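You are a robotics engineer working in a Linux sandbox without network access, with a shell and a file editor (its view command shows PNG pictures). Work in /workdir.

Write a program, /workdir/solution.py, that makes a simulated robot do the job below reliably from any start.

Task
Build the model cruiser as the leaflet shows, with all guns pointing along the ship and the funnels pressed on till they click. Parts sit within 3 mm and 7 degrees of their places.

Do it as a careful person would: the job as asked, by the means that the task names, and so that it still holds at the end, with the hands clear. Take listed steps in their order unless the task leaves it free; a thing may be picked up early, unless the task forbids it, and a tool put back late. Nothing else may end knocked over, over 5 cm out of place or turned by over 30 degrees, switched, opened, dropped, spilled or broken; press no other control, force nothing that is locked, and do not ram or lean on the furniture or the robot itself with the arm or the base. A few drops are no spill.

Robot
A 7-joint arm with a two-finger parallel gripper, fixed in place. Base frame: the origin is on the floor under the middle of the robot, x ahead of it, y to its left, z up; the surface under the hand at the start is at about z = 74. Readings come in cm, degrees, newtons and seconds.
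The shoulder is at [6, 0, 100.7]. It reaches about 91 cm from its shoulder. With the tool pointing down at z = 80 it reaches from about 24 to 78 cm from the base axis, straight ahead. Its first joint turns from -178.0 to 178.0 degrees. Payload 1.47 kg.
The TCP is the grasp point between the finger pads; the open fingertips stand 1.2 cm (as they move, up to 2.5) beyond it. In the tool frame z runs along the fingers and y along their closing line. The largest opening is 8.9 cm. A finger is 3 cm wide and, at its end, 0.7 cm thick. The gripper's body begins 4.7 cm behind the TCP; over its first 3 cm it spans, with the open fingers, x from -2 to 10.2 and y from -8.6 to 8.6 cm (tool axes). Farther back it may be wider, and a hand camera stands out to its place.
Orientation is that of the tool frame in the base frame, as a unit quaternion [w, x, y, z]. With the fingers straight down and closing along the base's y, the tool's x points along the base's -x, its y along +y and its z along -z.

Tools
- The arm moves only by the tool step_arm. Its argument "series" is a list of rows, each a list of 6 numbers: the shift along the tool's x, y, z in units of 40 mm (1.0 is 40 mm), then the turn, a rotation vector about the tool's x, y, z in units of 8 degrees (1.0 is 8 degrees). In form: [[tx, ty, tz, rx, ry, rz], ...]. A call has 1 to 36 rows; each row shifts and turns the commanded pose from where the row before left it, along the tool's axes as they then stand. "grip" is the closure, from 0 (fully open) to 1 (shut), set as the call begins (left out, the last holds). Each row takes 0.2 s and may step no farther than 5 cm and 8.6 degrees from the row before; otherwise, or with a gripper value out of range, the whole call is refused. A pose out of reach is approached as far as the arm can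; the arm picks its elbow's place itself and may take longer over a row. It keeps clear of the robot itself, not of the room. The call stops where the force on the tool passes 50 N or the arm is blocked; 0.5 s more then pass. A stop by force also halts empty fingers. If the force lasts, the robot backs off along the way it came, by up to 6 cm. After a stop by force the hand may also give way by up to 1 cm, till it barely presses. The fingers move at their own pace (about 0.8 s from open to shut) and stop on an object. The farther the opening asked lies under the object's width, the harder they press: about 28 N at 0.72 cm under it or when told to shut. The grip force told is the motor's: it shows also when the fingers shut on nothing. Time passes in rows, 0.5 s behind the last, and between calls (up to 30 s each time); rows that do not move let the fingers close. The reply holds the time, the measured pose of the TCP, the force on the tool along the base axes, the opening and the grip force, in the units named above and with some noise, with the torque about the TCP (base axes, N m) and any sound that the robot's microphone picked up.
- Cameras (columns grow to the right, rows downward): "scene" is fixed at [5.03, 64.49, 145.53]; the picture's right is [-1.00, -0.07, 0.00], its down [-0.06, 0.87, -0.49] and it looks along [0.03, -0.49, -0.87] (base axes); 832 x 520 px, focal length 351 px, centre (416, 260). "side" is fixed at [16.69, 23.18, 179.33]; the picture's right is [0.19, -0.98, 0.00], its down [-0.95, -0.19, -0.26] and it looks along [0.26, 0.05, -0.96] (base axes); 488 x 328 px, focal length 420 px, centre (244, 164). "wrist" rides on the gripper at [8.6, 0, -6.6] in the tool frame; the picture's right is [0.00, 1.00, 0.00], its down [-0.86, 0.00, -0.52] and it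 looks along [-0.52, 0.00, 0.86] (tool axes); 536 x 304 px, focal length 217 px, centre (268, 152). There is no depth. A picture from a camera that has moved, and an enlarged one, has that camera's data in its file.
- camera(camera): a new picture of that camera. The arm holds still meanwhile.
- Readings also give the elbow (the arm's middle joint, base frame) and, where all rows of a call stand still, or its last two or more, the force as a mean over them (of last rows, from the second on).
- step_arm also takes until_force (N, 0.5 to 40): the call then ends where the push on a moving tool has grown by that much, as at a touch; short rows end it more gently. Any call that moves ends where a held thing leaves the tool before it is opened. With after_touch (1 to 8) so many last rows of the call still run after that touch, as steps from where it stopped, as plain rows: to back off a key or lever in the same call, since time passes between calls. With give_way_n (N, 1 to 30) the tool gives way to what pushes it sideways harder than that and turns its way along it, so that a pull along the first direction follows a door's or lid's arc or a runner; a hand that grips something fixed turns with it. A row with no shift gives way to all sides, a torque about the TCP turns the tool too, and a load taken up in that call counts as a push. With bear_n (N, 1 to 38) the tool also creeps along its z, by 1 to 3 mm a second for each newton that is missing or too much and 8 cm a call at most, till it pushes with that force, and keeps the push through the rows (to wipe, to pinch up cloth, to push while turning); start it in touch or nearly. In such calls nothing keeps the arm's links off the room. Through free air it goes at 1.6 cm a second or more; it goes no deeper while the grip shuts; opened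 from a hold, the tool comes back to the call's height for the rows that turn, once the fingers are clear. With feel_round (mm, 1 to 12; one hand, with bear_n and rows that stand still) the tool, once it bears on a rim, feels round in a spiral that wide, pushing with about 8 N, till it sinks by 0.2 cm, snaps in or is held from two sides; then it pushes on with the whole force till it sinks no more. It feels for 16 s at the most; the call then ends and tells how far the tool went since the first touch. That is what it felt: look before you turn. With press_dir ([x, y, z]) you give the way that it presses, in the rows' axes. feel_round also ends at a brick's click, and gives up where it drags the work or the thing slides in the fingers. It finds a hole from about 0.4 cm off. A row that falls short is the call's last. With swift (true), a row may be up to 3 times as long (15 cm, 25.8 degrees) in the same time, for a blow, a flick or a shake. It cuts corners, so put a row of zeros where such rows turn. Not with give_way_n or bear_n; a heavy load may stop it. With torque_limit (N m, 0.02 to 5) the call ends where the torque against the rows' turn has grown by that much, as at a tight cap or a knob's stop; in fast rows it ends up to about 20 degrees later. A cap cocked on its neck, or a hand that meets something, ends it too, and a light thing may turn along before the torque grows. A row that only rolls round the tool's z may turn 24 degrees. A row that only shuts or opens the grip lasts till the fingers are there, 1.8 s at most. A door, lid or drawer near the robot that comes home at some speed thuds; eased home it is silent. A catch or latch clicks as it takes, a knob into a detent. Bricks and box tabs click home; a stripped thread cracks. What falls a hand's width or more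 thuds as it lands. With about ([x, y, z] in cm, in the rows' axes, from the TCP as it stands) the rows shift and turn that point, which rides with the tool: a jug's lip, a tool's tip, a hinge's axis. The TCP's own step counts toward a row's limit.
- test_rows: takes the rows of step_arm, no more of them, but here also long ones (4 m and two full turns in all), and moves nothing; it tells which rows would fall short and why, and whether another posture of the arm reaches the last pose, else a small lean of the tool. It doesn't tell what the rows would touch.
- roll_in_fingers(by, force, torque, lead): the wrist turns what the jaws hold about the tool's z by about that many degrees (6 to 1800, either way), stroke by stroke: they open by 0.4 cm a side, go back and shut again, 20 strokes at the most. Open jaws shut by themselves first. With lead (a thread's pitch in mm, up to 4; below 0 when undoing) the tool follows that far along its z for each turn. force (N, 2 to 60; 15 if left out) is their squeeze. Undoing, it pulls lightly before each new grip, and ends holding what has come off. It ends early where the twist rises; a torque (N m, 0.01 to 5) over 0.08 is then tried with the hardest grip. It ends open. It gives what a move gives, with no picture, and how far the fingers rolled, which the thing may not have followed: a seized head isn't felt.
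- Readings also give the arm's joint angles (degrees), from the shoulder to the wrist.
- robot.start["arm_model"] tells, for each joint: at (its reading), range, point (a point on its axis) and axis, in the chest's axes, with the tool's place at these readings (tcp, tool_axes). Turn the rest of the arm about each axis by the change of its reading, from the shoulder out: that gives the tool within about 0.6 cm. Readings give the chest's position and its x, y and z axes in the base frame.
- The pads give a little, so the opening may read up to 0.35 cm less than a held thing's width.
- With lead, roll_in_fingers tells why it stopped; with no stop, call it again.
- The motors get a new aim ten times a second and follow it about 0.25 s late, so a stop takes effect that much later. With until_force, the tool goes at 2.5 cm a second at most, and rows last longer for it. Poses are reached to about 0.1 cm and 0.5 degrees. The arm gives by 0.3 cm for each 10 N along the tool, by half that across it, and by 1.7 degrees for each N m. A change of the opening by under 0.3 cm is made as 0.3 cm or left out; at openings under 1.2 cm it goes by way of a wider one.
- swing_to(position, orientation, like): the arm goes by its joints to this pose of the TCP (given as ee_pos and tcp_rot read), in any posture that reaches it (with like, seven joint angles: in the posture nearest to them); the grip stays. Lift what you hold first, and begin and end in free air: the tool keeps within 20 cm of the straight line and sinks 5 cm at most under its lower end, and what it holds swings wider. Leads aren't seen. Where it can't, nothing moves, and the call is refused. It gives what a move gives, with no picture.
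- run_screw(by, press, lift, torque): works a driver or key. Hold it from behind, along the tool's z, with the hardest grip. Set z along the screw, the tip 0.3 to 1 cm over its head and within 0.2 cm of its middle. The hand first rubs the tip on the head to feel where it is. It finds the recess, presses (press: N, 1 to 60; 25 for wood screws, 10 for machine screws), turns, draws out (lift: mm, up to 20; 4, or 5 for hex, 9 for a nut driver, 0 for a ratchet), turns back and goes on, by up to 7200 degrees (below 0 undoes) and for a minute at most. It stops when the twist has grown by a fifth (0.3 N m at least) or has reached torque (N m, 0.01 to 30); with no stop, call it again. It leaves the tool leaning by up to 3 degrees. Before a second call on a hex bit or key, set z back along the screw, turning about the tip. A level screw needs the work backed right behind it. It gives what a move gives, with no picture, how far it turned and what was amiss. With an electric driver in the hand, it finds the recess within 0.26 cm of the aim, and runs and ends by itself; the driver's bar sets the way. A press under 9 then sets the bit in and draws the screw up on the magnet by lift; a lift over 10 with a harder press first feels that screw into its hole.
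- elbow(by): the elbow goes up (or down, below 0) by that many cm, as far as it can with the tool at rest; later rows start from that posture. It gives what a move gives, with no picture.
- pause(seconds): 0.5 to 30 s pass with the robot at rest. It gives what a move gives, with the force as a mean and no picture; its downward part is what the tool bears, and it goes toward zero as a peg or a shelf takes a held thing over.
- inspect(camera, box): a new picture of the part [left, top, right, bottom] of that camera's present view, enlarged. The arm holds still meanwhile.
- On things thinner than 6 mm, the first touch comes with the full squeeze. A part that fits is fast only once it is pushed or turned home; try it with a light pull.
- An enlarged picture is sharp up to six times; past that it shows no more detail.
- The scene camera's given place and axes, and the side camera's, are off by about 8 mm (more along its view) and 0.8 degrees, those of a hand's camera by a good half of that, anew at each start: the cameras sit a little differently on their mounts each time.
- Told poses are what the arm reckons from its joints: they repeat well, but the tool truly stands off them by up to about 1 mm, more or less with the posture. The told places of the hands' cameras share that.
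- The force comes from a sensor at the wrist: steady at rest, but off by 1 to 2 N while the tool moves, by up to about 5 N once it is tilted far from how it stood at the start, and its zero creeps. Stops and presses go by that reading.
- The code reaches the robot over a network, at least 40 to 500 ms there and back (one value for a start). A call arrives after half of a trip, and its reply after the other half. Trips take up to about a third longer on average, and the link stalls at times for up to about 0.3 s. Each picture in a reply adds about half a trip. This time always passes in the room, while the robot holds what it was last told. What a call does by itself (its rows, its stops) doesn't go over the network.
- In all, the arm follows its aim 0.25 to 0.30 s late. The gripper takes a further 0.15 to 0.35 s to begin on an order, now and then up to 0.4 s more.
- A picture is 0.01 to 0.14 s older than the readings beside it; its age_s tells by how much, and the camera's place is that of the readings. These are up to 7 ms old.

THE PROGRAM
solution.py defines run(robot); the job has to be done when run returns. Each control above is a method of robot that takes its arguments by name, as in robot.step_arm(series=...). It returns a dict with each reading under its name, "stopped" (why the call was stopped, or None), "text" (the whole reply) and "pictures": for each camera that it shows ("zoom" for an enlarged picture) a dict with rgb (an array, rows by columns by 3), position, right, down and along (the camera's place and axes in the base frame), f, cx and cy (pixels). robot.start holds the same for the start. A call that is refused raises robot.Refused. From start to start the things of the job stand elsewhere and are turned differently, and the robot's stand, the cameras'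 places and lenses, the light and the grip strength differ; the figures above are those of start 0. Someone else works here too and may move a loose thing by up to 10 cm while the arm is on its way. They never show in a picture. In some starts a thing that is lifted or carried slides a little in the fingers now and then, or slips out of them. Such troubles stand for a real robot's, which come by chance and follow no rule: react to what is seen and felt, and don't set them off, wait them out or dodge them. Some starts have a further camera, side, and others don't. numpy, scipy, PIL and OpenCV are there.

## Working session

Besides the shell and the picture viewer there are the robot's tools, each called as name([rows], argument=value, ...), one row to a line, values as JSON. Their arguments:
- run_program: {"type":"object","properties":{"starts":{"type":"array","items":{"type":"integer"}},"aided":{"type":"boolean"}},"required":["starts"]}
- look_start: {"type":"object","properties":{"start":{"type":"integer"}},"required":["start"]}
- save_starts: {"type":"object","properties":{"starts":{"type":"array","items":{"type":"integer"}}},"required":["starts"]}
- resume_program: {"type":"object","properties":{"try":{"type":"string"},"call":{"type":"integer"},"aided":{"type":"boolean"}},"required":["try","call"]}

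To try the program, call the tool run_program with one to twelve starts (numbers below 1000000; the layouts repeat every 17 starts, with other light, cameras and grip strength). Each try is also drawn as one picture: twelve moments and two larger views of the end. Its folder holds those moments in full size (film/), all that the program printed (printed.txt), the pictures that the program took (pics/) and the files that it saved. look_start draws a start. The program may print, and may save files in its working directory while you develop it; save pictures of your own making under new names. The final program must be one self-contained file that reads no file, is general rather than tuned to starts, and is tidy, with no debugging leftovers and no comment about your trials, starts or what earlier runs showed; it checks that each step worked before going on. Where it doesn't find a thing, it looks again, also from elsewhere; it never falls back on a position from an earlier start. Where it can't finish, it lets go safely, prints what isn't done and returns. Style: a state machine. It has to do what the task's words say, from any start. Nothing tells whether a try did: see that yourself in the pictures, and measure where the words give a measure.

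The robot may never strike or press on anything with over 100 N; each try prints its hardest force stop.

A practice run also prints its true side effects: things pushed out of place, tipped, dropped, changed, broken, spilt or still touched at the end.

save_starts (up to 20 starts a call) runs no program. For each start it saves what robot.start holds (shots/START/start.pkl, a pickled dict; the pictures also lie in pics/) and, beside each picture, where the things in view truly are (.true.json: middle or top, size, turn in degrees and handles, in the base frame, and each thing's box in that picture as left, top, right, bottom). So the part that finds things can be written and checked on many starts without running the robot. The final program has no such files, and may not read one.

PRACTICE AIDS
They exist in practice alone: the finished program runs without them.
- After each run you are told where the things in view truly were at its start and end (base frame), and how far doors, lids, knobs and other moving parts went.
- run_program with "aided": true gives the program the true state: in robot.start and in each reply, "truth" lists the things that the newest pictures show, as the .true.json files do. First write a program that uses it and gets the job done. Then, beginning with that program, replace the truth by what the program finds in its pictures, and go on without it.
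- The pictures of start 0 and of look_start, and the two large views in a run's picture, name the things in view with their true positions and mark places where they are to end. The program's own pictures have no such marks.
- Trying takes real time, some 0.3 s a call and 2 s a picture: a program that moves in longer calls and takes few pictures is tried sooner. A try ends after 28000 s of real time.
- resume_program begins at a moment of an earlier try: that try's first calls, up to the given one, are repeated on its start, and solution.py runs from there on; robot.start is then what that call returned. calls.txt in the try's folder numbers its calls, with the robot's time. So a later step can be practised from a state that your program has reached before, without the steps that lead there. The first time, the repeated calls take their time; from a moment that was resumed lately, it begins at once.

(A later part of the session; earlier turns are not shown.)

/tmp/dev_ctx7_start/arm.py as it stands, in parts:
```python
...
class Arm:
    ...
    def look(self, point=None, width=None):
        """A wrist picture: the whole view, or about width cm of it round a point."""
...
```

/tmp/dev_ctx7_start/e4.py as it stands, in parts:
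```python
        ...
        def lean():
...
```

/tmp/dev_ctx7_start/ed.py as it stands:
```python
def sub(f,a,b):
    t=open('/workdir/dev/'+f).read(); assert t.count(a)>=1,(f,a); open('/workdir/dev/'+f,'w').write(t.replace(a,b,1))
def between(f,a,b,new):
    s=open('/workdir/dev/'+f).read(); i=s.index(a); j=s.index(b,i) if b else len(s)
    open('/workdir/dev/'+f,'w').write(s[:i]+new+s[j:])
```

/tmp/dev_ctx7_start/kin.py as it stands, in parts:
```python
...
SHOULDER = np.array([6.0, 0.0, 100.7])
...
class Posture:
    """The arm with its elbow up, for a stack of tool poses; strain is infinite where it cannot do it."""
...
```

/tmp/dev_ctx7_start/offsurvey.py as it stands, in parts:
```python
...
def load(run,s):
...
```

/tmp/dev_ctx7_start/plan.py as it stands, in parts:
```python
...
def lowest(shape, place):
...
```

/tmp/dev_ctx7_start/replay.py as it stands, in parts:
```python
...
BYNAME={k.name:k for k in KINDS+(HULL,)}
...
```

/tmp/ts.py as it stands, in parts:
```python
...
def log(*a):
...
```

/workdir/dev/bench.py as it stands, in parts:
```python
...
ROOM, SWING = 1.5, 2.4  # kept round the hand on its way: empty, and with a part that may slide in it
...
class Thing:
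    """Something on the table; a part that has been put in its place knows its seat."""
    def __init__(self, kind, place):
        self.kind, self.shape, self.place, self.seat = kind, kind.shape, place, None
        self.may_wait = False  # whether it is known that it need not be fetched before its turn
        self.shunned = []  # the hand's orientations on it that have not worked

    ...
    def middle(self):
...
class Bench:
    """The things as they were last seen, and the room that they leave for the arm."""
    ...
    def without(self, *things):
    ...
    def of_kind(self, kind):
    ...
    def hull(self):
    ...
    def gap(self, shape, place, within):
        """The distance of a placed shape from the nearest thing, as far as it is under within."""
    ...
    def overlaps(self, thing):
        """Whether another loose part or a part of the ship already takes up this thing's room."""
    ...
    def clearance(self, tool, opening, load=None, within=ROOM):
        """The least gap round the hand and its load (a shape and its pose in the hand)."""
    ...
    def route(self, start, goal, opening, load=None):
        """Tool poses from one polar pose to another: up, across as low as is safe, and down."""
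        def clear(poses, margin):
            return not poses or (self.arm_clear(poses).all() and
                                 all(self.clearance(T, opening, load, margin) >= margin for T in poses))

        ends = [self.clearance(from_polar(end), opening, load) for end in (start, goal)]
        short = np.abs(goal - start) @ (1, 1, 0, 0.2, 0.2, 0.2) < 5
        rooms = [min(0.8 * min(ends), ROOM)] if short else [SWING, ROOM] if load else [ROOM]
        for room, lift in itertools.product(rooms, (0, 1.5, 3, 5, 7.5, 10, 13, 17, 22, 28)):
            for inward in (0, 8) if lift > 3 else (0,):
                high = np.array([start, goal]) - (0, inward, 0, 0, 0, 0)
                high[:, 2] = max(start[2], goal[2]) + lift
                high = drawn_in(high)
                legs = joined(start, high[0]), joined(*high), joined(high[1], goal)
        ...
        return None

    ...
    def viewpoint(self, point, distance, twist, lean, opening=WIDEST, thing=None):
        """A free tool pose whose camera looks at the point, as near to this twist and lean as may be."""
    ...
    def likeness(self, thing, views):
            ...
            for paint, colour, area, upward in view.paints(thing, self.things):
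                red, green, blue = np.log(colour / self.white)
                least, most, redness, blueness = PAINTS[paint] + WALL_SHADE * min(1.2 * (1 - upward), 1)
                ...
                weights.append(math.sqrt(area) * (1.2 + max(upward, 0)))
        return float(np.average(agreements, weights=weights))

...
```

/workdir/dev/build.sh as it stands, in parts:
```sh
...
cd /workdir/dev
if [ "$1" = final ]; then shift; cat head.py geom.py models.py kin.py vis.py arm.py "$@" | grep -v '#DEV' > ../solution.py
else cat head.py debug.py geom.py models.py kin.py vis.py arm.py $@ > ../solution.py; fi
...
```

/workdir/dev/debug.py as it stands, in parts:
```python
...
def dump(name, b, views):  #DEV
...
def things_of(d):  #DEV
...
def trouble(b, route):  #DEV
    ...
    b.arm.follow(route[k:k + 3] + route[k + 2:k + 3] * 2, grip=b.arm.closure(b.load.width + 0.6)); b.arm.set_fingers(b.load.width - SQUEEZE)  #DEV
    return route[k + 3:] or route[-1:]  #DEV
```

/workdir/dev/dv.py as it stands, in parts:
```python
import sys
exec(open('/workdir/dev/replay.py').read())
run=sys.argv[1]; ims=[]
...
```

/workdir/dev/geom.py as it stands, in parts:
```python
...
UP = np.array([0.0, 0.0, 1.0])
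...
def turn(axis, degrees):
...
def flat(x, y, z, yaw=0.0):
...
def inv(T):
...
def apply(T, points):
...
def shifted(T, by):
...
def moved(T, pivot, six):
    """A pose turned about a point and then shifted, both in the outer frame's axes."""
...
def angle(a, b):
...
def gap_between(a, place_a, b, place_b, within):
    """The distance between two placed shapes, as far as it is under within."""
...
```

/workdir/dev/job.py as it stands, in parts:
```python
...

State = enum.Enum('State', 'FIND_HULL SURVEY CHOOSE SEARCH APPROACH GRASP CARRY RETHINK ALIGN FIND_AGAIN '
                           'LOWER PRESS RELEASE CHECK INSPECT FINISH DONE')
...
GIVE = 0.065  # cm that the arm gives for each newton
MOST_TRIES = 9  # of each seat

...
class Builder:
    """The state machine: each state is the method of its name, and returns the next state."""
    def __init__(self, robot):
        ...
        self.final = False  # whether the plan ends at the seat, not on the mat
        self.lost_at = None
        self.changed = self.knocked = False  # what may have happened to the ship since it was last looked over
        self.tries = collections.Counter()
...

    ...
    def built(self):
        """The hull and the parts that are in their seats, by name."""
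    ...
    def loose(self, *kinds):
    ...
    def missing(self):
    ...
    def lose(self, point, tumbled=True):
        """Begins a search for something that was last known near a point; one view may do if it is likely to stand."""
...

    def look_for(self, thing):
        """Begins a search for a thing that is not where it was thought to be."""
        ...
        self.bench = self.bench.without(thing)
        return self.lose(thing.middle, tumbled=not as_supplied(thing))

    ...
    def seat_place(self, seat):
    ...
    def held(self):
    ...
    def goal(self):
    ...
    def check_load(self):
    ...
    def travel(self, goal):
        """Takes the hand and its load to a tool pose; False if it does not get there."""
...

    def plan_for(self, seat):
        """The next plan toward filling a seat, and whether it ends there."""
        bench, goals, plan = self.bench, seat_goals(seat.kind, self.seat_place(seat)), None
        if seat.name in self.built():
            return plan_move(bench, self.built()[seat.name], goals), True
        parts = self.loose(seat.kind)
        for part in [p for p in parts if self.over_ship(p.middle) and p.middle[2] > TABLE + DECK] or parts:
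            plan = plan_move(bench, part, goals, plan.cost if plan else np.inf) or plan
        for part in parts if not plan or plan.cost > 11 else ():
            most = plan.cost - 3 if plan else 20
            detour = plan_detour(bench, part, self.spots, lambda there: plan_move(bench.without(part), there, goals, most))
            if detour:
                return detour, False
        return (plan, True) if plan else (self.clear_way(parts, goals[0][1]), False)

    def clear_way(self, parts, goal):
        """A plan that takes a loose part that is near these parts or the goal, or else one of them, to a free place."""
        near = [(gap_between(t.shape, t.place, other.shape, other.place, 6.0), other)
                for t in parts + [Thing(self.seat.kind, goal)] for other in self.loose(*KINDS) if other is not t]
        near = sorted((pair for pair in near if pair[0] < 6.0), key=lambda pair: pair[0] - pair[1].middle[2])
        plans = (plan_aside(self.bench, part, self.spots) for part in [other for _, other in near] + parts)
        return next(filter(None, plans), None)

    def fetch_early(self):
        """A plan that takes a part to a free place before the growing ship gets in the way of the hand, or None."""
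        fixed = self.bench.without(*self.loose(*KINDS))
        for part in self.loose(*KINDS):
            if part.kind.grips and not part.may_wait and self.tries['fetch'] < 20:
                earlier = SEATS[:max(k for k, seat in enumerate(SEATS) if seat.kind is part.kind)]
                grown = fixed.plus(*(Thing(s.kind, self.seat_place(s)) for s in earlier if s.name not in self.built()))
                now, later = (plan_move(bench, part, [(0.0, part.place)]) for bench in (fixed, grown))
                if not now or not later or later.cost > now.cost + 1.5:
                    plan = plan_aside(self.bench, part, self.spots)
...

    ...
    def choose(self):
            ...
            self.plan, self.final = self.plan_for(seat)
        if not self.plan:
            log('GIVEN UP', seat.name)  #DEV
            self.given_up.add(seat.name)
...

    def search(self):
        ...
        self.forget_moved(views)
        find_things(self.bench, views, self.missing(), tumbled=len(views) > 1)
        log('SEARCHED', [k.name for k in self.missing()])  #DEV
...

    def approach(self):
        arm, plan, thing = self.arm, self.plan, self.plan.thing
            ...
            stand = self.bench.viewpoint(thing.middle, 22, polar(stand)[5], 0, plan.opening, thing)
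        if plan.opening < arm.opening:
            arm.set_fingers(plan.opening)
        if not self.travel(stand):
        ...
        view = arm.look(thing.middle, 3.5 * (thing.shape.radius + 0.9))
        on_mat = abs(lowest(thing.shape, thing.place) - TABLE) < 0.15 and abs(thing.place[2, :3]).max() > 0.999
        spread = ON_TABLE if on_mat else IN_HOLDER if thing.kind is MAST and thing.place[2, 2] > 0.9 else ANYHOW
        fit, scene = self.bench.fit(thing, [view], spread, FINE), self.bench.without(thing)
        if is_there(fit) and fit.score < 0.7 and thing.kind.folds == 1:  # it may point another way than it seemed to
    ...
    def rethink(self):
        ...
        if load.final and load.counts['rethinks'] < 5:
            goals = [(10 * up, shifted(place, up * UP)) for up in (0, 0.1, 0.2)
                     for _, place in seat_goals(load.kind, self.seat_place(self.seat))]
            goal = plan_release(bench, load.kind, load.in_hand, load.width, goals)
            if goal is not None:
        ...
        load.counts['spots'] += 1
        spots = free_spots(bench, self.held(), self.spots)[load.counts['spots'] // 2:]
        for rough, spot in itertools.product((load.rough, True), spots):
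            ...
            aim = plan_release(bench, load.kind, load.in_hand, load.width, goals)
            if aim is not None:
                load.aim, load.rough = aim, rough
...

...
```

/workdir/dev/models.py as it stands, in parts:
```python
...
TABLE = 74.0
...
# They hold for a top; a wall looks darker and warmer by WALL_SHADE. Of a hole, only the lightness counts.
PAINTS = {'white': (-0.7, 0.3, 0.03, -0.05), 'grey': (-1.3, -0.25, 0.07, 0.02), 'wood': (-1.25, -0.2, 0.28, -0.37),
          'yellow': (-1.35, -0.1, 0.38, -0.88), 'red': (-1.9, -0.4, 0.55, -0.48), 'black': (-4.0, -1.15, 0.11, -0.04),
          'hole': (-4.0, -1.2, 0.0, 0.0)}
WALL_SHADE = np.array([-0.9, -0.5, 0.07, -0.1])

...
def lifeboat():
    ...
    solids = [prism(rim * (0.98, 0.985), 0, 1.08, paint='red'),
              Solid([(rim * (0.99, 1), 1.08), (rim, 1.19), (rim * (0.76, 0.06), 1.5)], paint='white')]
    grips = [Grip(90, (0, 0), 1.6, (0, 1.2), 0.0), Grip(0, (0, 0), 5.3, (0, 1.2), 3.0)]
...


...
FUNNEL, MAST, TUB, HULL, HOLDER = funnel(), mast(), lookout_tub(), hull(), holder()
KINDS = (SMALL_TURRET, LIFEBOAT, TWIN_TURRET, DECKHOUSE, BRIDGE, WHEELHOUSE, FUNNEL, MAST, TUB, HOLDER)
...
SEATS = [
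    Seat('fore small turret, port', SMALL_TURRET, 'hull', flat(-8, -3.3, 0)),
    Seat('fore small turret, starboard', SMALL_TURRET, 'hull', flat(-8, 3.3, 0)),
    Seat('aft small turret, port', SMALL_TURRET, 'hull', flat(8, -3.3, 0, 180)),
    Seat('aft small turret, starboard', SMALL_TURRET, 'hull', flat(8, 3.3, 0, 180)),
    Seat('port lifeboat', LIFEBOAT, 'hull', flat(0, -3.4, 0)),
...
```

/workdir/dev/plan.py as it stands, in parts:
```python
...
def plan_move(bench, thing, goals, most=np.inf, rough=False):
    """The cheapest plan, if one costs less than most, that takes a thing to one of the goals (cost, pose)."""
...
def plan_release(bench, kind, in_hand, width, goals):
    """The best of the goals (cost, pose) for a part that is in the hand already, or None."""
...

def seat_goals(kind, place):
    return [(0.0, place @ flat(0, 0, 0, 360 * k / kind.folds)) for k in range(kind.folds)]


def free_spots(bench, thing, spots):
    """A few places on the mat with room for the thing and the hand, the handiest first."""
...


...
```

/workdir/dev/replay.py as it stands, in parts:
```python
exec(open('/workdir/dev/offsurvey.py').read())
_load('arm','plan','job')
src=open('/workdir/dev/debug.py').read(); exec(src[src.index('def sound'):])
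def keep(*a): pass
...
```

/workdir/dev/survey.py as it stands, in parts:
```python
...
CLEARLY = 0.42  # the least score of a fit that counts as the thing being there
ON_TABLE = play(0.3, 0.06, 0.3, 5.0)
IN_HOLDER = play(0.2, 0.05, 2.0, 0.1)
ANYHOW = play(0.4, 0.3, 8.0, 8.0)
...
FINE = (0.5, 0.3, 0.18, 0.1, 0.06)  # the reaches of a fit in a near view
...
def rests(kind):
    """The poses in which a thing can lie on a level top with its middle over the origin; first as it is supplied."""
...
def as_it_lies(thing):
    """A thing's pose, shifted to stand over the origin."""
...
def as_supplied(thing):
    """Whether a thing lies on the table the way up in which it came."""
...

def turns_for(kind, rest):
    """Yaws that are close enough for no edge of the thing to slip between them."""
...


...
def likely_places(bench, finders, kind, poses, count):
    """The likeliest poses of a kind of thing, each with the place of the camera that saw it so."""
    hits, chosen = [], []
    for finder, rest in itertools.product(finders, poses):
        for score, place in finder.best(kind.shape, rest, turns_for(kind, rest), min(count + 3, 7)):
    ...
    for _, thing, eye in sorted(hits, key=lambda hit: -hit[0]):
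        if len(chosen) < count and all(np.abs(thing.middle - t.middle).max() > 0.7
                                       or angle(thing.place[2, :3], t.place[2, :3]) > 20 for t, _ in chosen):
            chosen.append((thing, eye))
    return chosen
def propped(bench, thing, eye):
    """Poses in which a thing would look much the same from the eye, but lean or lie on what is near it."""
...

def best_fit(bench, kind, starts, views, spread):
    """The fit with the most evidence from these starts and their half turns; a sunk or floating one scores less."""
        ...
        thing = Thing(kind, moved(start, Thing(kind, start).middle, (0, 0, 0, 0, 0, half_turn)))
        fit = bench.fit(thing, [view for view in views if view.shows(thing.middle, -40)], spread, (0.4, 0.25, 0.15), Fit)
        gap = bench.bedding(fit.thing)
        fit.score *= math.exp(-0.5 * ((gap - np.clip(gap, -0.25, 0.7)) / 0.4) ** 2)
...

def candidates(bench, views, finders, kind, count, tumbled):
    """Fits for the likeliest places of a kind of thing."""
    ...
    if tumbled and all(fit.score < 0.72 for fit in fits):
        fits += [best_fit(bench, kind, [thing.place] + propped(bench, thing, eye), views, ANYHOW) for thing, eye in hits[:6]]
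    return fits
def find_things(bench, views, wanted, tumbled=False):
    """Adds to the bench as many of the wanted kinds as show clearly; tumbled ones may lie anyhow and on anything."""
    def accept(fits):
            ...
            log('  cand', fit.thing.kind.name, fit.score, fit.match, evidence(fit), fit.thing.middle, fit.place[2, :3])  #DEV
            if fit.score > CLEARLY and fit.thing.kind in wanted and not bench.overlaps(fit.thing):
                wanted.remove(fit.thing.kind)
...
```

```bash
cd /workdir; cat > /tmp/e.py <<'EOF'
exec(open('/workdir/dev/ed.py').read())
between('models.py',"PAINTS = {",'WALL_SHADE =','''PAINTS = {'white': (-0.7, 0.3, 0.03, -0.05), 'cream': (-0.8, 0.2, 0.11, -0.13), 'grey': (-1.3, -0.25, 0.07, 0.02),
          'wood': (-1.25, -0.2, 0.28, -0.37), 'yellow': (-1.35, -0.1, 0.36, -0.84), 'red': (-1.8, -0.5, 0.62, -0.38),
          'black': (-4.0, -1.15, 0.08, -0.06), 'hole': (-4.0, -1.2, 0.0, 0.0)}
''')
sub('models.py',"(rim * (0.76, 0.06), 1.5)], paint='white')","(rim * (0.76, 0.06), 1.5)], paint='cream')")
between('bench.py','''                red, green, blue = np.log(colour''','''        return float(np.average''','''                (red, green, blue), wall = np.log(colour / self.white), min(1.2 * (1 - upward), 1)
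                least, most, redness, blueness = PAINTS[paint] + wall * WALL_SHADE
                light = (red + green + blue) / 3
                off = np.array([light - np.clip(light, least, most), red - green - redness, blue - green - blueness])
                off /= np.array([0.2, 0.15, 0.19]) * (1 + 0.4 * wall)
                agreements.append(math.exp(-0.5 * np.sum(off[:1 if paint == 'hole' else 3] ** 2)))
                weights.append(math.sqrt(area) * (2.2 - wall))
''')
sub('survey.py','''def best_fit(bench, kind, starts, views, spread):''','''def best_fit(bench, kind, starts, views, spread, reaches=(0.4, 0.25, 0.15)):''')
sub('survey.py','''spread, (0.4, 0.25, 0.15), Fit)
        gap''','''spread, reaches, Fit)
        gap''')
sub('survey.py','''        fits += [best_fit(bench, kind, [thing.place] + propped(bench, thing, eye), views, ANYHOW) for thing, eye in hits[:6]]''','''        fits += [best_fit(bench, kind, [thing.place] + propped(bench, thing, eye), views, ANYHOW, (1.0, 0.6, 0.35, 0.2, 0.15))
                 for thing, eye in hits[:6]]''')
EOF
python3 /tmp/e.py; (python3 /tmp/ts.py 42:14,30,135,182 47:46 > /tmp/o1 2>&1 & python3 /tmp/ts.py 43:42,48 44:34,47 > /tmp/o2 2>&1; wait); cat /tmp/o1 /tmp/o2
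```

```text
42 14 3 3s TRUE [('lifeboat', [36.0, 27.7, 74.8], 89)]
      lifeboat [36.  27.7 74.7] tilt 87 score 0.78 match 0.83 ev 4.5 | next 0.30 ev -0.0 tilt 174 d 0
42 30 3 33s TRUE [('lifeboat', [36.0, 27.7, 74.8], 89), ('twin turret', [52.5, 16.5, 81.9], 0)]
      twin turret [52.5 16.5 81.7] tilt 1 score 0.66 match 0.73 ev 3.5 | next 0.59 ev 2.9 tilt 176 d 0
      lifeboat [36.  27.7 74.7] tilt 84 score 0.71 match 0.88 ev 2.3 | next 0.62 ev 1.5 tilt 15 d 40
42 135 3 39s TRUE [('lifeboat', [36.0, 27.7, 74.8], 89), ('bridge', [46.7, 22.9, 75.7], 90)]
      bridge [46.7 22.9 75.8] tilt 89 score 0.75 match 0.76 ev 3.3 | next 0.55 ev 1.9 tilt 90 d 1
      lifeboat [36.2 27.4 74.7] tilt 85 score 0.61 match 0.85 ev 1.8 | next 0.74 ev 3.4 tilt 10 d 30
42 182 3 20s TRUE [('lifeboat', [33.6, 26.3, 74.8], 89), ('bridge', [43.5, 22.2, 75.7], 90), ('mast', [47.1, -7.2, 75.1], 82)]
      mast [47.1 -7.3 75. ] tilt 84 score 0.55 match 0.83 ev 1.5 | next 0.00 ev -0.0 tilt 0 d 19
      lifeboat [34.1 26.  74.7] tilt 178 score 0.43 match 0.50 ev 0.7 | next 0.39 ev 0.8 tilt 24 d 12
47 46 3 35s TRUE [('small turret', [33.2, 47.7, 76.9], 0), ('twin turret', [50.9, 31.3, 74.8], 0), ('lifeboat', [38.6, 44.1, 74.8], 89)]
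      small turret [33.2 47.7 76.9] tilt 1 score 0.75 match 0.79 ev 2.4 | next 0.54 ev 1.2 tilt 95 d 0
      lifeboat [37.6 76.6 75.1] tilt 15 score 0.51 match 0.56 ev 1.5 | next 0.50 ev 1.0 tilt 22 d 8
      twin turret [32.  49.6 78.2] tilt 100 score 0.47 match 0.51 ev 1.2 | next 0.47 ev 1.0 tilt 69 d 3
43 42 3 35s TRUE [('lifeboat', [15.5, 54.8, 74.8], 89), ('deckhouse', [43.1, 49.4, 83.4], 45)]
      deckhouse [43.1 49.2 83.4] tilt 48 score 0.75 match 0.79 ev 9.4 | next 0.55 ev 5.0 tilt 46 d 2
43 48 3 23s TRUE [('lifeboat', [15.5, 54.8, 74.8], 89), ('mast', [46.1, 56.1, 74.4], 90)]
      lifeboat [15.5 54.7 74.7] tilt 85 score 0.70 match 0.82 ev 3.1 | next 0.52 ev 1.8 tilt 117 d 0
      mast [46.1 56.  74.4] tilt 90 score 0.60 match 0.81 ev 2.1 | next 0.00 ev -0.0 tilt 0 d 41
44 34 3 4s TRUE [('lifeboat', [47.4, 42.3, 74.8], 89)]
      lifeboat [47.4 42.3 74.8] tilt 85 score 0.75 match 0.83 ev 4.3 | next 0.63 ev 2.5 tilt 3 d 4
44 47 3 20s TRUE [('twin turret', [50.4, 46.1, 81.8], 0), ('lifeboat', [23.3, 54.6, 74.8], 89), ('deckhouse', [42.9, 35.3, 76.5], 14)]
      twin turret [50.4 46.2 81.8] tilt 0 score 0.73 match 0.83 ev 2.6 | next 0.59 ev 1.9 tilt 178 d 0
      lifeboat [54.3 68.5 75.1] tilt 89 score 0.67 match 0.80 ev 1.0 | next 0.37 ev 0.4 tilt 84 d 27
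```

```bash
cd /workdir; cat > /tmp/e.py <<'EOF'
exec(open('/workdir/dev/ed.py').read())
sub('survey.py','''        if len(chosen) < count and all(np.abs(thing.middle - t.middle).max() > 0.7
                                       or angle(thing.place[2, :3], t.place[2, :3]) > 20 for t, _ in chosen):
''','''        new = (np.abs(thing.middle - t.middle).max() > 0.7 or angle(thing.place[2, :3], t.place[2, :3]) > 20
               for t, _ in chosen)
        if len(chosen) < count and all(new) and not any(np.linalg.norm(t.middle - thing.middle) < 1.0 for t in known):
''')
sub('survey.py','''    hits, chosen = [], []
''','''    hits, chosen, known = [], [], bench.of_kind(kind)
''')
sub('survey.py','''            if fit.score > CLEARLY and fit.thing.kind in wanted and not bench.overlaps(fit.thing):''','''            if fit.score > CLEARLY and fit.match > 0.58 * tumbled and fit.thing.kind in wanted \\
                    and not bench.overlaps(fit.thing):''')
between('plan.py','def free_spots(',None,'''def free_frames(bench, thing, spots):
    """For a few handy places on the mat, the (cost, level frame) of each turn in which the thing has room there."""
    def distances(clouds):
        return spatial.cKDTree(np.concatenate(clouds)[:, :2]).query(points)[0]

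    outline, yaws = apply(rests(thing.kind)[0], thing.shape.cloud)[:, :2], np.arange(0, 360, 30)
    outline = outline[np.unique((outline / 1.2).round(), axis=0, return_index=True)[1]]
    points = spots[:, None, None, :2] + np.array([outline @ turn(UP, yaw)[:2, :2].T for yaw in yaws])
    clouds = {t: apply(t.place, t.shape.cloud) for t in bench.without(thing).things if t.kind.name != 'obstacle'}
    gaps = distances(list(clouds.values())).min(2)
    to_tall = distances([cloud for t, cloud in clouds.items() if t.kind in (HULL, HOLDER, MAST)]).min(2)
    costs = np.where((gaps > 1.5) & (distances([spots]).max(2) < 4), np.maximum(4.5 - gaps, 10 - to_tall).clip(0), np.inf)
    reach = np.linalg.norm((spots - SHOULDER)[:, :2], axis=1)
    merits = np.abs(reach - 50) / 8 + np.linalg.norm(spots - thing.middle, axis=1) / 50
    merits += (costs.min(1) + np.median(costs.clip(0, 12), axis=1)) / 2
    chosen = []
    for k in np.argsort(merits)[:np.isfinite(merits).sum()]:
        if len(chosen) < 5 and all(np.linalg.norm(spots[k] - spots[other]) > 5 for other in chosen):
            chosen.append(k)
    return [sorted(((cost / 2, flat(*spots[k], yaw)) for cost, yaw in zip(costs[k], yaws) if cost < np.inf),
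                   key=lambda stop: stop[0]) for k in chosen]


def stops_for(thing, frames):
    """(cost, pose) of the ways to set a thing down in these frames that leave it no farther from upright."""
    return [(cost + 2 * (1 - rest[2, 2]), frame @ rest) for rest in rests(thing.kind)
            if rest[2, 2] > thing.place[2, 2] - 0.4 and np.abs(rest[2, :3]).max() > 0.99
            for cost, frame in frames[:1 if thing.kind.folds > 2 and abs(rest[2, 2]) > 0.99 else None]]


def can_grip(bench, thing):
    return plan_move(bench, thing, [(0.0, thing.place)])


def plan_detour(bench, thing, spots, goals, most):
    """The first of the fewest moves on the mat after which one, for less than most, takes a thing to a goal."""
    best, kind, scene = None, thing.kind, bench.without(thing)
    for frames in free_frames(bench, thing, spots) if can_grip(bench, thing) else ():
        stops, ahead = stops_for(thing, frames), goals
        for limit in (most,) if as_supplied(thing) else (most, np.inf, np.inf):
            plans = [plan_move(scene, Thing(kind, place), ahead, limit) for _, place in stops]
            ahead = in_all_turns(kind, [(cost + plan.cost, place) for (cost, place), plan in zip(stops, plans) if plan])
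            stops = [stop for stop, plan in zip(stops, plans) if not plan]
            best = plan_move(bench, thing, ahead, best.cost if best else np.inf) or best
            if best:
                break
        if best and (best.cost < 18 or not as_supplied(thing)):
            break
    return best


def plan_aside(bench, thing, spots):
    """A plan that takes a thing to a free place on the mat, with a rough grip if no proper one reaches it."""
    places = free_frames(bench, thing, spots)
    plans = (plan_move(bench, thing, in_all_turns(thing.kind, stops_for(thing, frames))[::step], rough=rough)
             for rough, step, some in ((False, 1, places), (True, 1 + thing.kind.folds // 12, places[:2])) for frames in some)
    return next(filter(None, plans), None)


''')
sub('plan.py','''def seat_goals(kind, place):
    return [(0.0, place @ flat(0, 0, 0, 360 * k / kind.folds)) for k in range(kind.folds)]
''','''def in_all_turns(kind, goals):
    """Goals (cost, pose) for a kind of part, each in all the turns in which the part looks the same."""
    return [(cost, place @ flat(0, 0, 0, 360 * k / kind.folds)) for cost, place in goals for k in range(kind.folds)]
''')
sub('bench.py','''        short = np.abs(goal''','''        if ends[1] <= 0:
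            return None
        short = np.abs(goal''')
sub('bench.py','''        self.shunned = []''','''        self.shoved = False  # whether it has been moved out of another part's way
        self.shunned = []''')
between('job.py','    def plan_for(self','    def fetch_early','''    def plan_for(self, seat):
        """The next plan toward filling a seat, and whether it ends there."""
        bench, goals, plan = self.bench, in_all_turns(seat.kind, [(0.0, self.seat_place(seat))]), None
        strays = sorted((t for t in self.loose(*KINDS) if is_perched(t)), key=lambda t: -t.middle[2])
        if strays and [t.kind for t in strays] != [seat.kind]:
            plan = next(filter(None, (plan_aside(bench, stray, self.spots) for stray in strays)), None)
            if plan:
                return plan, False
        if seat.name in self.built():
            return plan_move(bench, self.built()[seat.name], goals), True
        parts = [t for t in strays if t.kind is seat.kind] or self.loose(seat.kind)
        for part in parts:
            plan = plan_move(bench, part, goals, plan.cost if plan else np.inf) or plan
        for part in sorted(parts, key=as_supplied, reverse=True) if not plan or plan.cost > 11 else ():
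            detour = plan_detour(bench, part, self.spots, goals, plan.cost - 3 if plan else 20)
            if detour:
                return detour, False
        return (plan, True) if plan else (next(filter(None, map(self.clear_way, parts)), None), False)

    def clear_way(self, part):
        """A plan that takes a part that cannot go to its seat, or a loose part that is near it, to a free place."""
        gaps = {t: gap_between(part.shape, part.place, t.shape, t.place, 6.0)
                for t in self.loose(*KINDS) if t is not part and not t.shoved}
        near = sorted((t for t in gaps if gaps[t] < 6.0), key=lambda t: gaps[t] - t.middle[2])
        for thing in near + [part] if can_grip(self.bench.without(*near), part) else [part] + near:
            plan = plan_aside(self.bench, thing, self.spots)
            if plan:
                thing.shoved = True
                return plan
        return None

''')
sub('job.py',"(plan_move(bench, part, [(0.0, part.place)]) for bench in (fixed, grown))","can_grip(fixed, part), can_grip(grown, part)")
sub('job.py',"if part.kind.grips and not part.may_wait and self.tries['fetch'] < 20:","if part.kind.grips and not part.may_wait and not is_perched(part) and self.tries['fetch'] < 20:")
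sub('survey.py','''def turns_for(kind, rest):''','''def is_perched(thing):
    """Whether a loose part has come to lie on another thing."""
    return lowest(thing.shape, thing.place) > TABLE + 1.3


def turns_for(kind, rest):''')
between('job.py','''        if not self.plan:
            log('GIVEN UP\'''','''        log('PLAN\'''','''        if not self.plan and self.tries[seat.name] < MOST_TRIES and seat.name not in self.built():
            self.tries[seat.name] += MOST_TRIES // 3
            parts = self.loose(seat.kind)
            log('NO PLAN', seat.name, len(parts))  #DEV
            return self.look_for(parts[-1], tumbled=True) if parts else self.lose(self.lost_at)
        if not self.plan:
            log('GIVEN UP', seat.name)  #DEV
            self.given_up.add(seat.name)
            return State.CHOOSE
''')
sub('job.py','''    def look_for(self, thing):''','''    def look_for(self, thing, tumbled=False):''')
sub('job.py','''        return self.lose(thing.middle, tumbled=not as_supplied(thing))''','''        return self.lose(thing.middle, tumbled or not as_supplied(thing))''')
sub('job.py','MOST_TRIES = 9 ','MOST_TRIES = 16 ')
between('job.py','''        find_things(self.bench, views, self.missing(), tumbled=len''','''    def approach(self)''','''        known, tumbled = len(self.bench.things), len(views) > 1
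        find_things(self.bench, views, self.missing(), tumbled)
        log('SEARCHED', [k.name for k in self.missing()])  #DEV
        self.doubtful = [t for t in self.bench.things[known:] if tumbled and t.kind is not HOLDER]
        return self.search_on()

    def search_on(self):
        if self.doubtful:
            return State.STUDY
        return State.SEARCH if self.missing() and self.tries['search'] < 5 else State.CHOOSE

    def study(self):
        """Looks closely, from up to three sides, at a part that a search has found: is it one, and which way up?"""
        thing, views = self.doubtful.pop(), []
        for twist in (0, 110, -110):
            size = thing.shape.radius
            if self.travel(self.bench.viewpoint(thing.middle, 19 + size, twist, 0, self.arm.opening, thing)):
                views.append(self.arm.look(thing.middle, 3 * size + 12))
        if views:
            self.bench = self.bench.without(thing)
            dump('study', self, views)  #DEV
            fit = which_way_up(self.bench, thing, views)
            log('STUDIED', thing.kind.name, fit.score, fit.match, fit.thing.middle, fit.place[2, :3])  #DEV
            self.bench.things += [fit.thing] if fit.score > CLEARLY and fit.match > 0.58 else []
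        return self.search_on()

''')
sub('job.py',"CHOOSE SEARCH APPROACH","CHOOSE SEARCH STUDY APPROACH")
sub('job.py',"""        self.lost_at = None
""","""        self.lost_at, self.doubtful = None, []
""")
sub('survey.py','''def candidates(''','''def which_way_up(bench, thing, views):
    """The best fit of a thing in the place where it was found, as it seemed to lie or tipped over."""
    tips = [(0, 0, 0, degrees, 0, 0) for degrees in (0, 90, 180, 270)] + [(0, 0, 0, 0, 90, 0), (0, 0, 0, 0, 270, 0)]
    starts = [thing.place @ moved(np.eye(4), thing.shape.middle, tip) for tip in tips]
    return best_fit(bench, thing.kind, starts, views, ANYHOW, FINE[:4])


def candidates(''')
sub('job.py','''        if plan.opening < arm.opening:
''','''        if plan.opening < arm.opening or self.bench.clearance(arm.pose, plan.opening) >= ROOM:
''')
between('job.py','''        on_mat = abs(lowest''','''        fit, scene = self.bench.fit(thing''','''        spread = IN_HOLDER if thing.kind is MAST and thing.place[2, 2] > 0.9 else ON_TABLE if as_supplied(thing) else ANYHOW
''')
between('job.py','''            goals = [(10 * up, shifted(place''','''            goal = plan_release''','''            goals = in_all_turns(load.kind, [(10 * up, shifted(self.seat_place(self.seat), up * UP)) for up in (0, 0.1, 0.2)])
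''')
between('job.py','''        spots = free_spots(bench''','''            if aim is not None''','''        places = free_frames(bench, self.held(), self.spots)[load.counts['spots'] // 2:]
        for rough, frames in itertools.product((load.rough, True), places):
            goals = [(cost + 4 * (1 - rest[2, 2]) + 8 * up, shifted(frame @ rest, up * UP))
                     for rest in ([as_it_lies(self.held())] if rough else rests(load.kind))
                     for up in (0, 0.3, 0.8, 1.5) for cost, frame in frames]
            aim = plan_release(bench, load.kind, load.in_hand, load.width, in_all_turns(load.kind, goals))
''')
sub('debug.py',"    return route[k + 3:] or route[-1:]  #DEV","    b.check_load(); return route[k + 3:] or route[-1:]  #DEV")
EOF
python3 /tmp/e.py; dev/b; grep -n "seat_goals\|free_spots" dev/*.py | cut -c1-100
cat > /tmp/tp.py <<'EOF'
exec(open('/workdir/dev/replay.py').read())
import sys,random
def log(*a): pass
d=pickle.load(open('/workdir/runs/027_start45/'+sorted(f for f in os.listdir('/workdir/runs/027_start45') if f.startswith('c0'))[4],'rb'))
rng=np.random.default_rng(int(sys.argv[1]))
def builder(d):
    B=Builder.__new__(Builder); B.bench=Bench(things_of(d),d['white']); B.spots=d['spots']; B.tries=collections.Counter(); B.clicked=set(); B.given_up=set(); return B
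for name in sys.argv[2].split(','):
  kind=BYNAME[name]
  for ri,rest in enumerate(rests(kind)):
    if rest[2,2]>.99: continue
    for rep in range(int(sys.argv[3])):
        B=builder(d); b=B.bench
        seat=[s for s in SEATS if s.kind is kind and s.name not in B.built()]
        if not seat: 
            seat=[s for s in SEATS if s.kind is kind]; b.things.remove(B.built()[seat[0].name])
        seat=seat[0]; B.seat=seat
        for s in SEATS[:SEATS.index(seat)]:
            if s.name not in B.built():
                t=B.loose(s.kind)[0]; t.seat=s; t.place=B.seat_place(s)
        for t in B.loose(kind): b.things.remove(t)
        while True:
            p=B.spots[rng.integers(len(B.spots))]; part=Thing(kind,flat(*p,rng.uniform(0,360))@rest)
            if b.gap(kind.shape,part.place,.3)>=.3 and abs(apply(inv(b.hull.place),p)[0])<26 and -25<apply(inv(b.hull.place),p)[1]<0: break
        b.things.append(part); out=[]; t0=time.time(); at=apply(inv(b.hull.place),p)[:2].round()
        for step in range(7):
            plan,final=B.plan_for(seat)
            if not plan: out.append('NONE'); break
            a,c=Posture(plan.pick),Posture(plan.goal@inv(plan.in_hand))
            out.append('%s%s w%.1f %.0f/%.0f->%.0f c%.0f'%('' if plan.thing is part else plan.thing.kind.name+' ','R' if plan.rough else '',plan.width,a.lean[0],c.lean[0],angle(plan.goal[:3,2],UP),plan.cost))
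            if final: break
            plan.thing.place=plan.goal
        print(name,ri,'tilt %.0f'%angle(rest[:3,2],UP),at,'%.0fs'%(time.time()-t0),' | '.join(out),flush=True)
EOF
(timeout 550 python3 /tmp/tp.py 1 "small turret,lifeboat,twin turret,deckhouse" 1 > /tmp/o1 2>&1 & timeout 550 python3 /tmp/tp.py 2 "bridge,wheelhouse,funnel,mast,lookout tub" 1 > /tmp/o2 2>&1; wait); cat /tmp/o1 /tmp/o2
```

```text
2282 ../solution.py
small turret 1 tilt 180 [-22. -14.] 144s bridge  w3.5 0/0->0 c1 | funnel  w2.4 0/0->90 c2 | funnel  w2.4 0/0->90 c2 |  w1.9 0/0->180 c5 | deckhouse  w3.9 0/0->0 c3 | funnel  w2.4 0/0->90 c3 | lookout tub  w2.1 0/0->0 c2
small turret 2 tilt 90 [-26.  -6.] 152s lookout tub  w2.1 0/0->0 c1 |  w1.9 0/0->90 c3 | funnel  w2.4 0/0->90 c3 | deckhouse  w3.9 8/8->0 c5 | lookout tub  w2.1 0/0->0 c1 | lifeboat  w1.6 8/8->0 c1 |  w1.9 8/8->90 c2
small turret 3 tilt 90 [ 16. -20.] 134s funnel  w2.4 7/7->90 c2 | deckhouse  w3.9 8/8->0 c5 | lookout tub  w2.1 0/0->0 c1 | lifeboat  w1.6 0/0->0 c1 |  w4.3 0/0->90 c8 |  w4.3 7/7->90 c8 |  w4.3 7/7->90 c8
bridge 1 tilt 180 [  0. -10.] 9s  w3.5 30/60->90 c17 |  w3.5 52/37->0 c7 |  w3.5 0/0->0 c1
bridge 2 tilt 90 [ 12. -20.] 2s  w5.2 30/60->0 c10 |  w3.5 0/0->0 c1
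bridge 3 tilt 90 [  2. -16.] 2s  w3.5 37/52->0 c7 |  w3.5 0/0->0 c1
bridge 4 tilt 90 [-14. -22.] 13s R w2.1 23/25->90 c4 |  w3.5 0/0->90 c9 |  w3.5 52/37->0 c7 |  w3.5 0/0->0 c1
bridge 5 tilt 90 [-16. -20.] 3s funnel  w2.4 0/0->90 c2 |  w5.2 0/0->90 c9 |  w5.2 37/52->0 c7
bridge 6 tilt 90 [-10. -20.] 9s R w2.2 22/21->90 c6 |  w5.2 0/0->90 c9 |  w5.2 37/52->0 c7
bridge 7 tilt 90 [ 18. -12.] 2s  w3.5 37/52->0 c7 |  w3.5 0/0->0 c1
wheelhouse 1 tilt 180 [ -4. -16.] 2s  w2.7 30/60->90 c21 |  w2.7 60/30->0 c10
wheelhouse 2 tilt 90 [ -4. -20.] 0s  w2.7 30/60->0 c11
wheelhouse 3 tilt 90 [-24. -12.] 2s  w2.1 0/0->90 c13 |  w2.1 60/30->0 c11
funnel 0 tilt 90 [-26. -16.] 3s  w2.4 0/0->90 c8 |  w2.4 37/52->0 c6
funnel 2 tilt 180 [-20. -16.] 5s  w2.4 53/38->90 c14 |  w2.4 37/52->0 c6
mast 0 tilt 90 [  4. -14.] 24s  w0.7 0/0->90 c3 |  w0.7 0/0->90 c3 |  w0.7 0/0->90 c3 |  w0.7 0/0->90 c3 |  w0.7 0/0->90 c3 |  w0.7 0/0->90 c3 |  w0.7 0/0->90 c3
lookout tub 1 tilt 180 [-22. -14.] 224s  w2.1 0/0->180 c5 |  w2.1 0/0->180 c5 |  w2.1 0/0->180 c5 |  w2.1 0/0->180 c5 |  w2.1 0/0->180 c5 |  w2.1 0/0->180 c5 |  w2.1 0/0->180 c5
lookout tub 2 tilt 90 [ -6. -18.] 199s  w2.1 0/0->90 c2 |  w2.1 0/0->90 c2 |  w2.1 0/0->90 c2 |  w2.1 0/0->90 c2 |  w2.1 0/0->90 c2 |  w2.1 0/0->90 c2 |  w2.1 0/0->90 c2
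```

```bash
cd /workdir; ls; ls dev; wc -l dev/*.py
```

```text
__pycache__
dev
pics
runs
shots
solution.py
start0
v
arm.py
b
bench.py
build.sh
cal0.pkl
debug.py
dv.py
e1.py
e2.py
e3.py
e4.py
e5.py
ed.py
geom.py
head.py
job.py
kin.py
ks
lg
measure_parts.py
models.py
mont.py
off.py
offsurvey.py
plan.py
remeasure.py
replay.py
rs
survey.py
tl
vis.py
xlib.py
   117 dev/arm.py
   174 dev/bench.py
    66 dev/debug.py
     9 dev/dv.py
    43 dev/e1.py
    20 dev/e2.py
    16 dev/e3.py
    32 dev/e4.py
     9 dev/e5.py
     5 dev/ed.py
   223 dev/geom.py
    11 dev/head.py
   722 dev/job.py
    97 dev/kin.py
    49 dev/measure_parts.py
   184 dev/models.py
    11 dev/mont.py
    36 dev/off.py
    18 dev/offsurvey.py
   229 dev/plan.py
    19 dev/remeasure.py
    16 dev/replay.py
   231 dev/survey.py
   228 dev/vis.py
    47 dev/xlib.py
  2612 total
```

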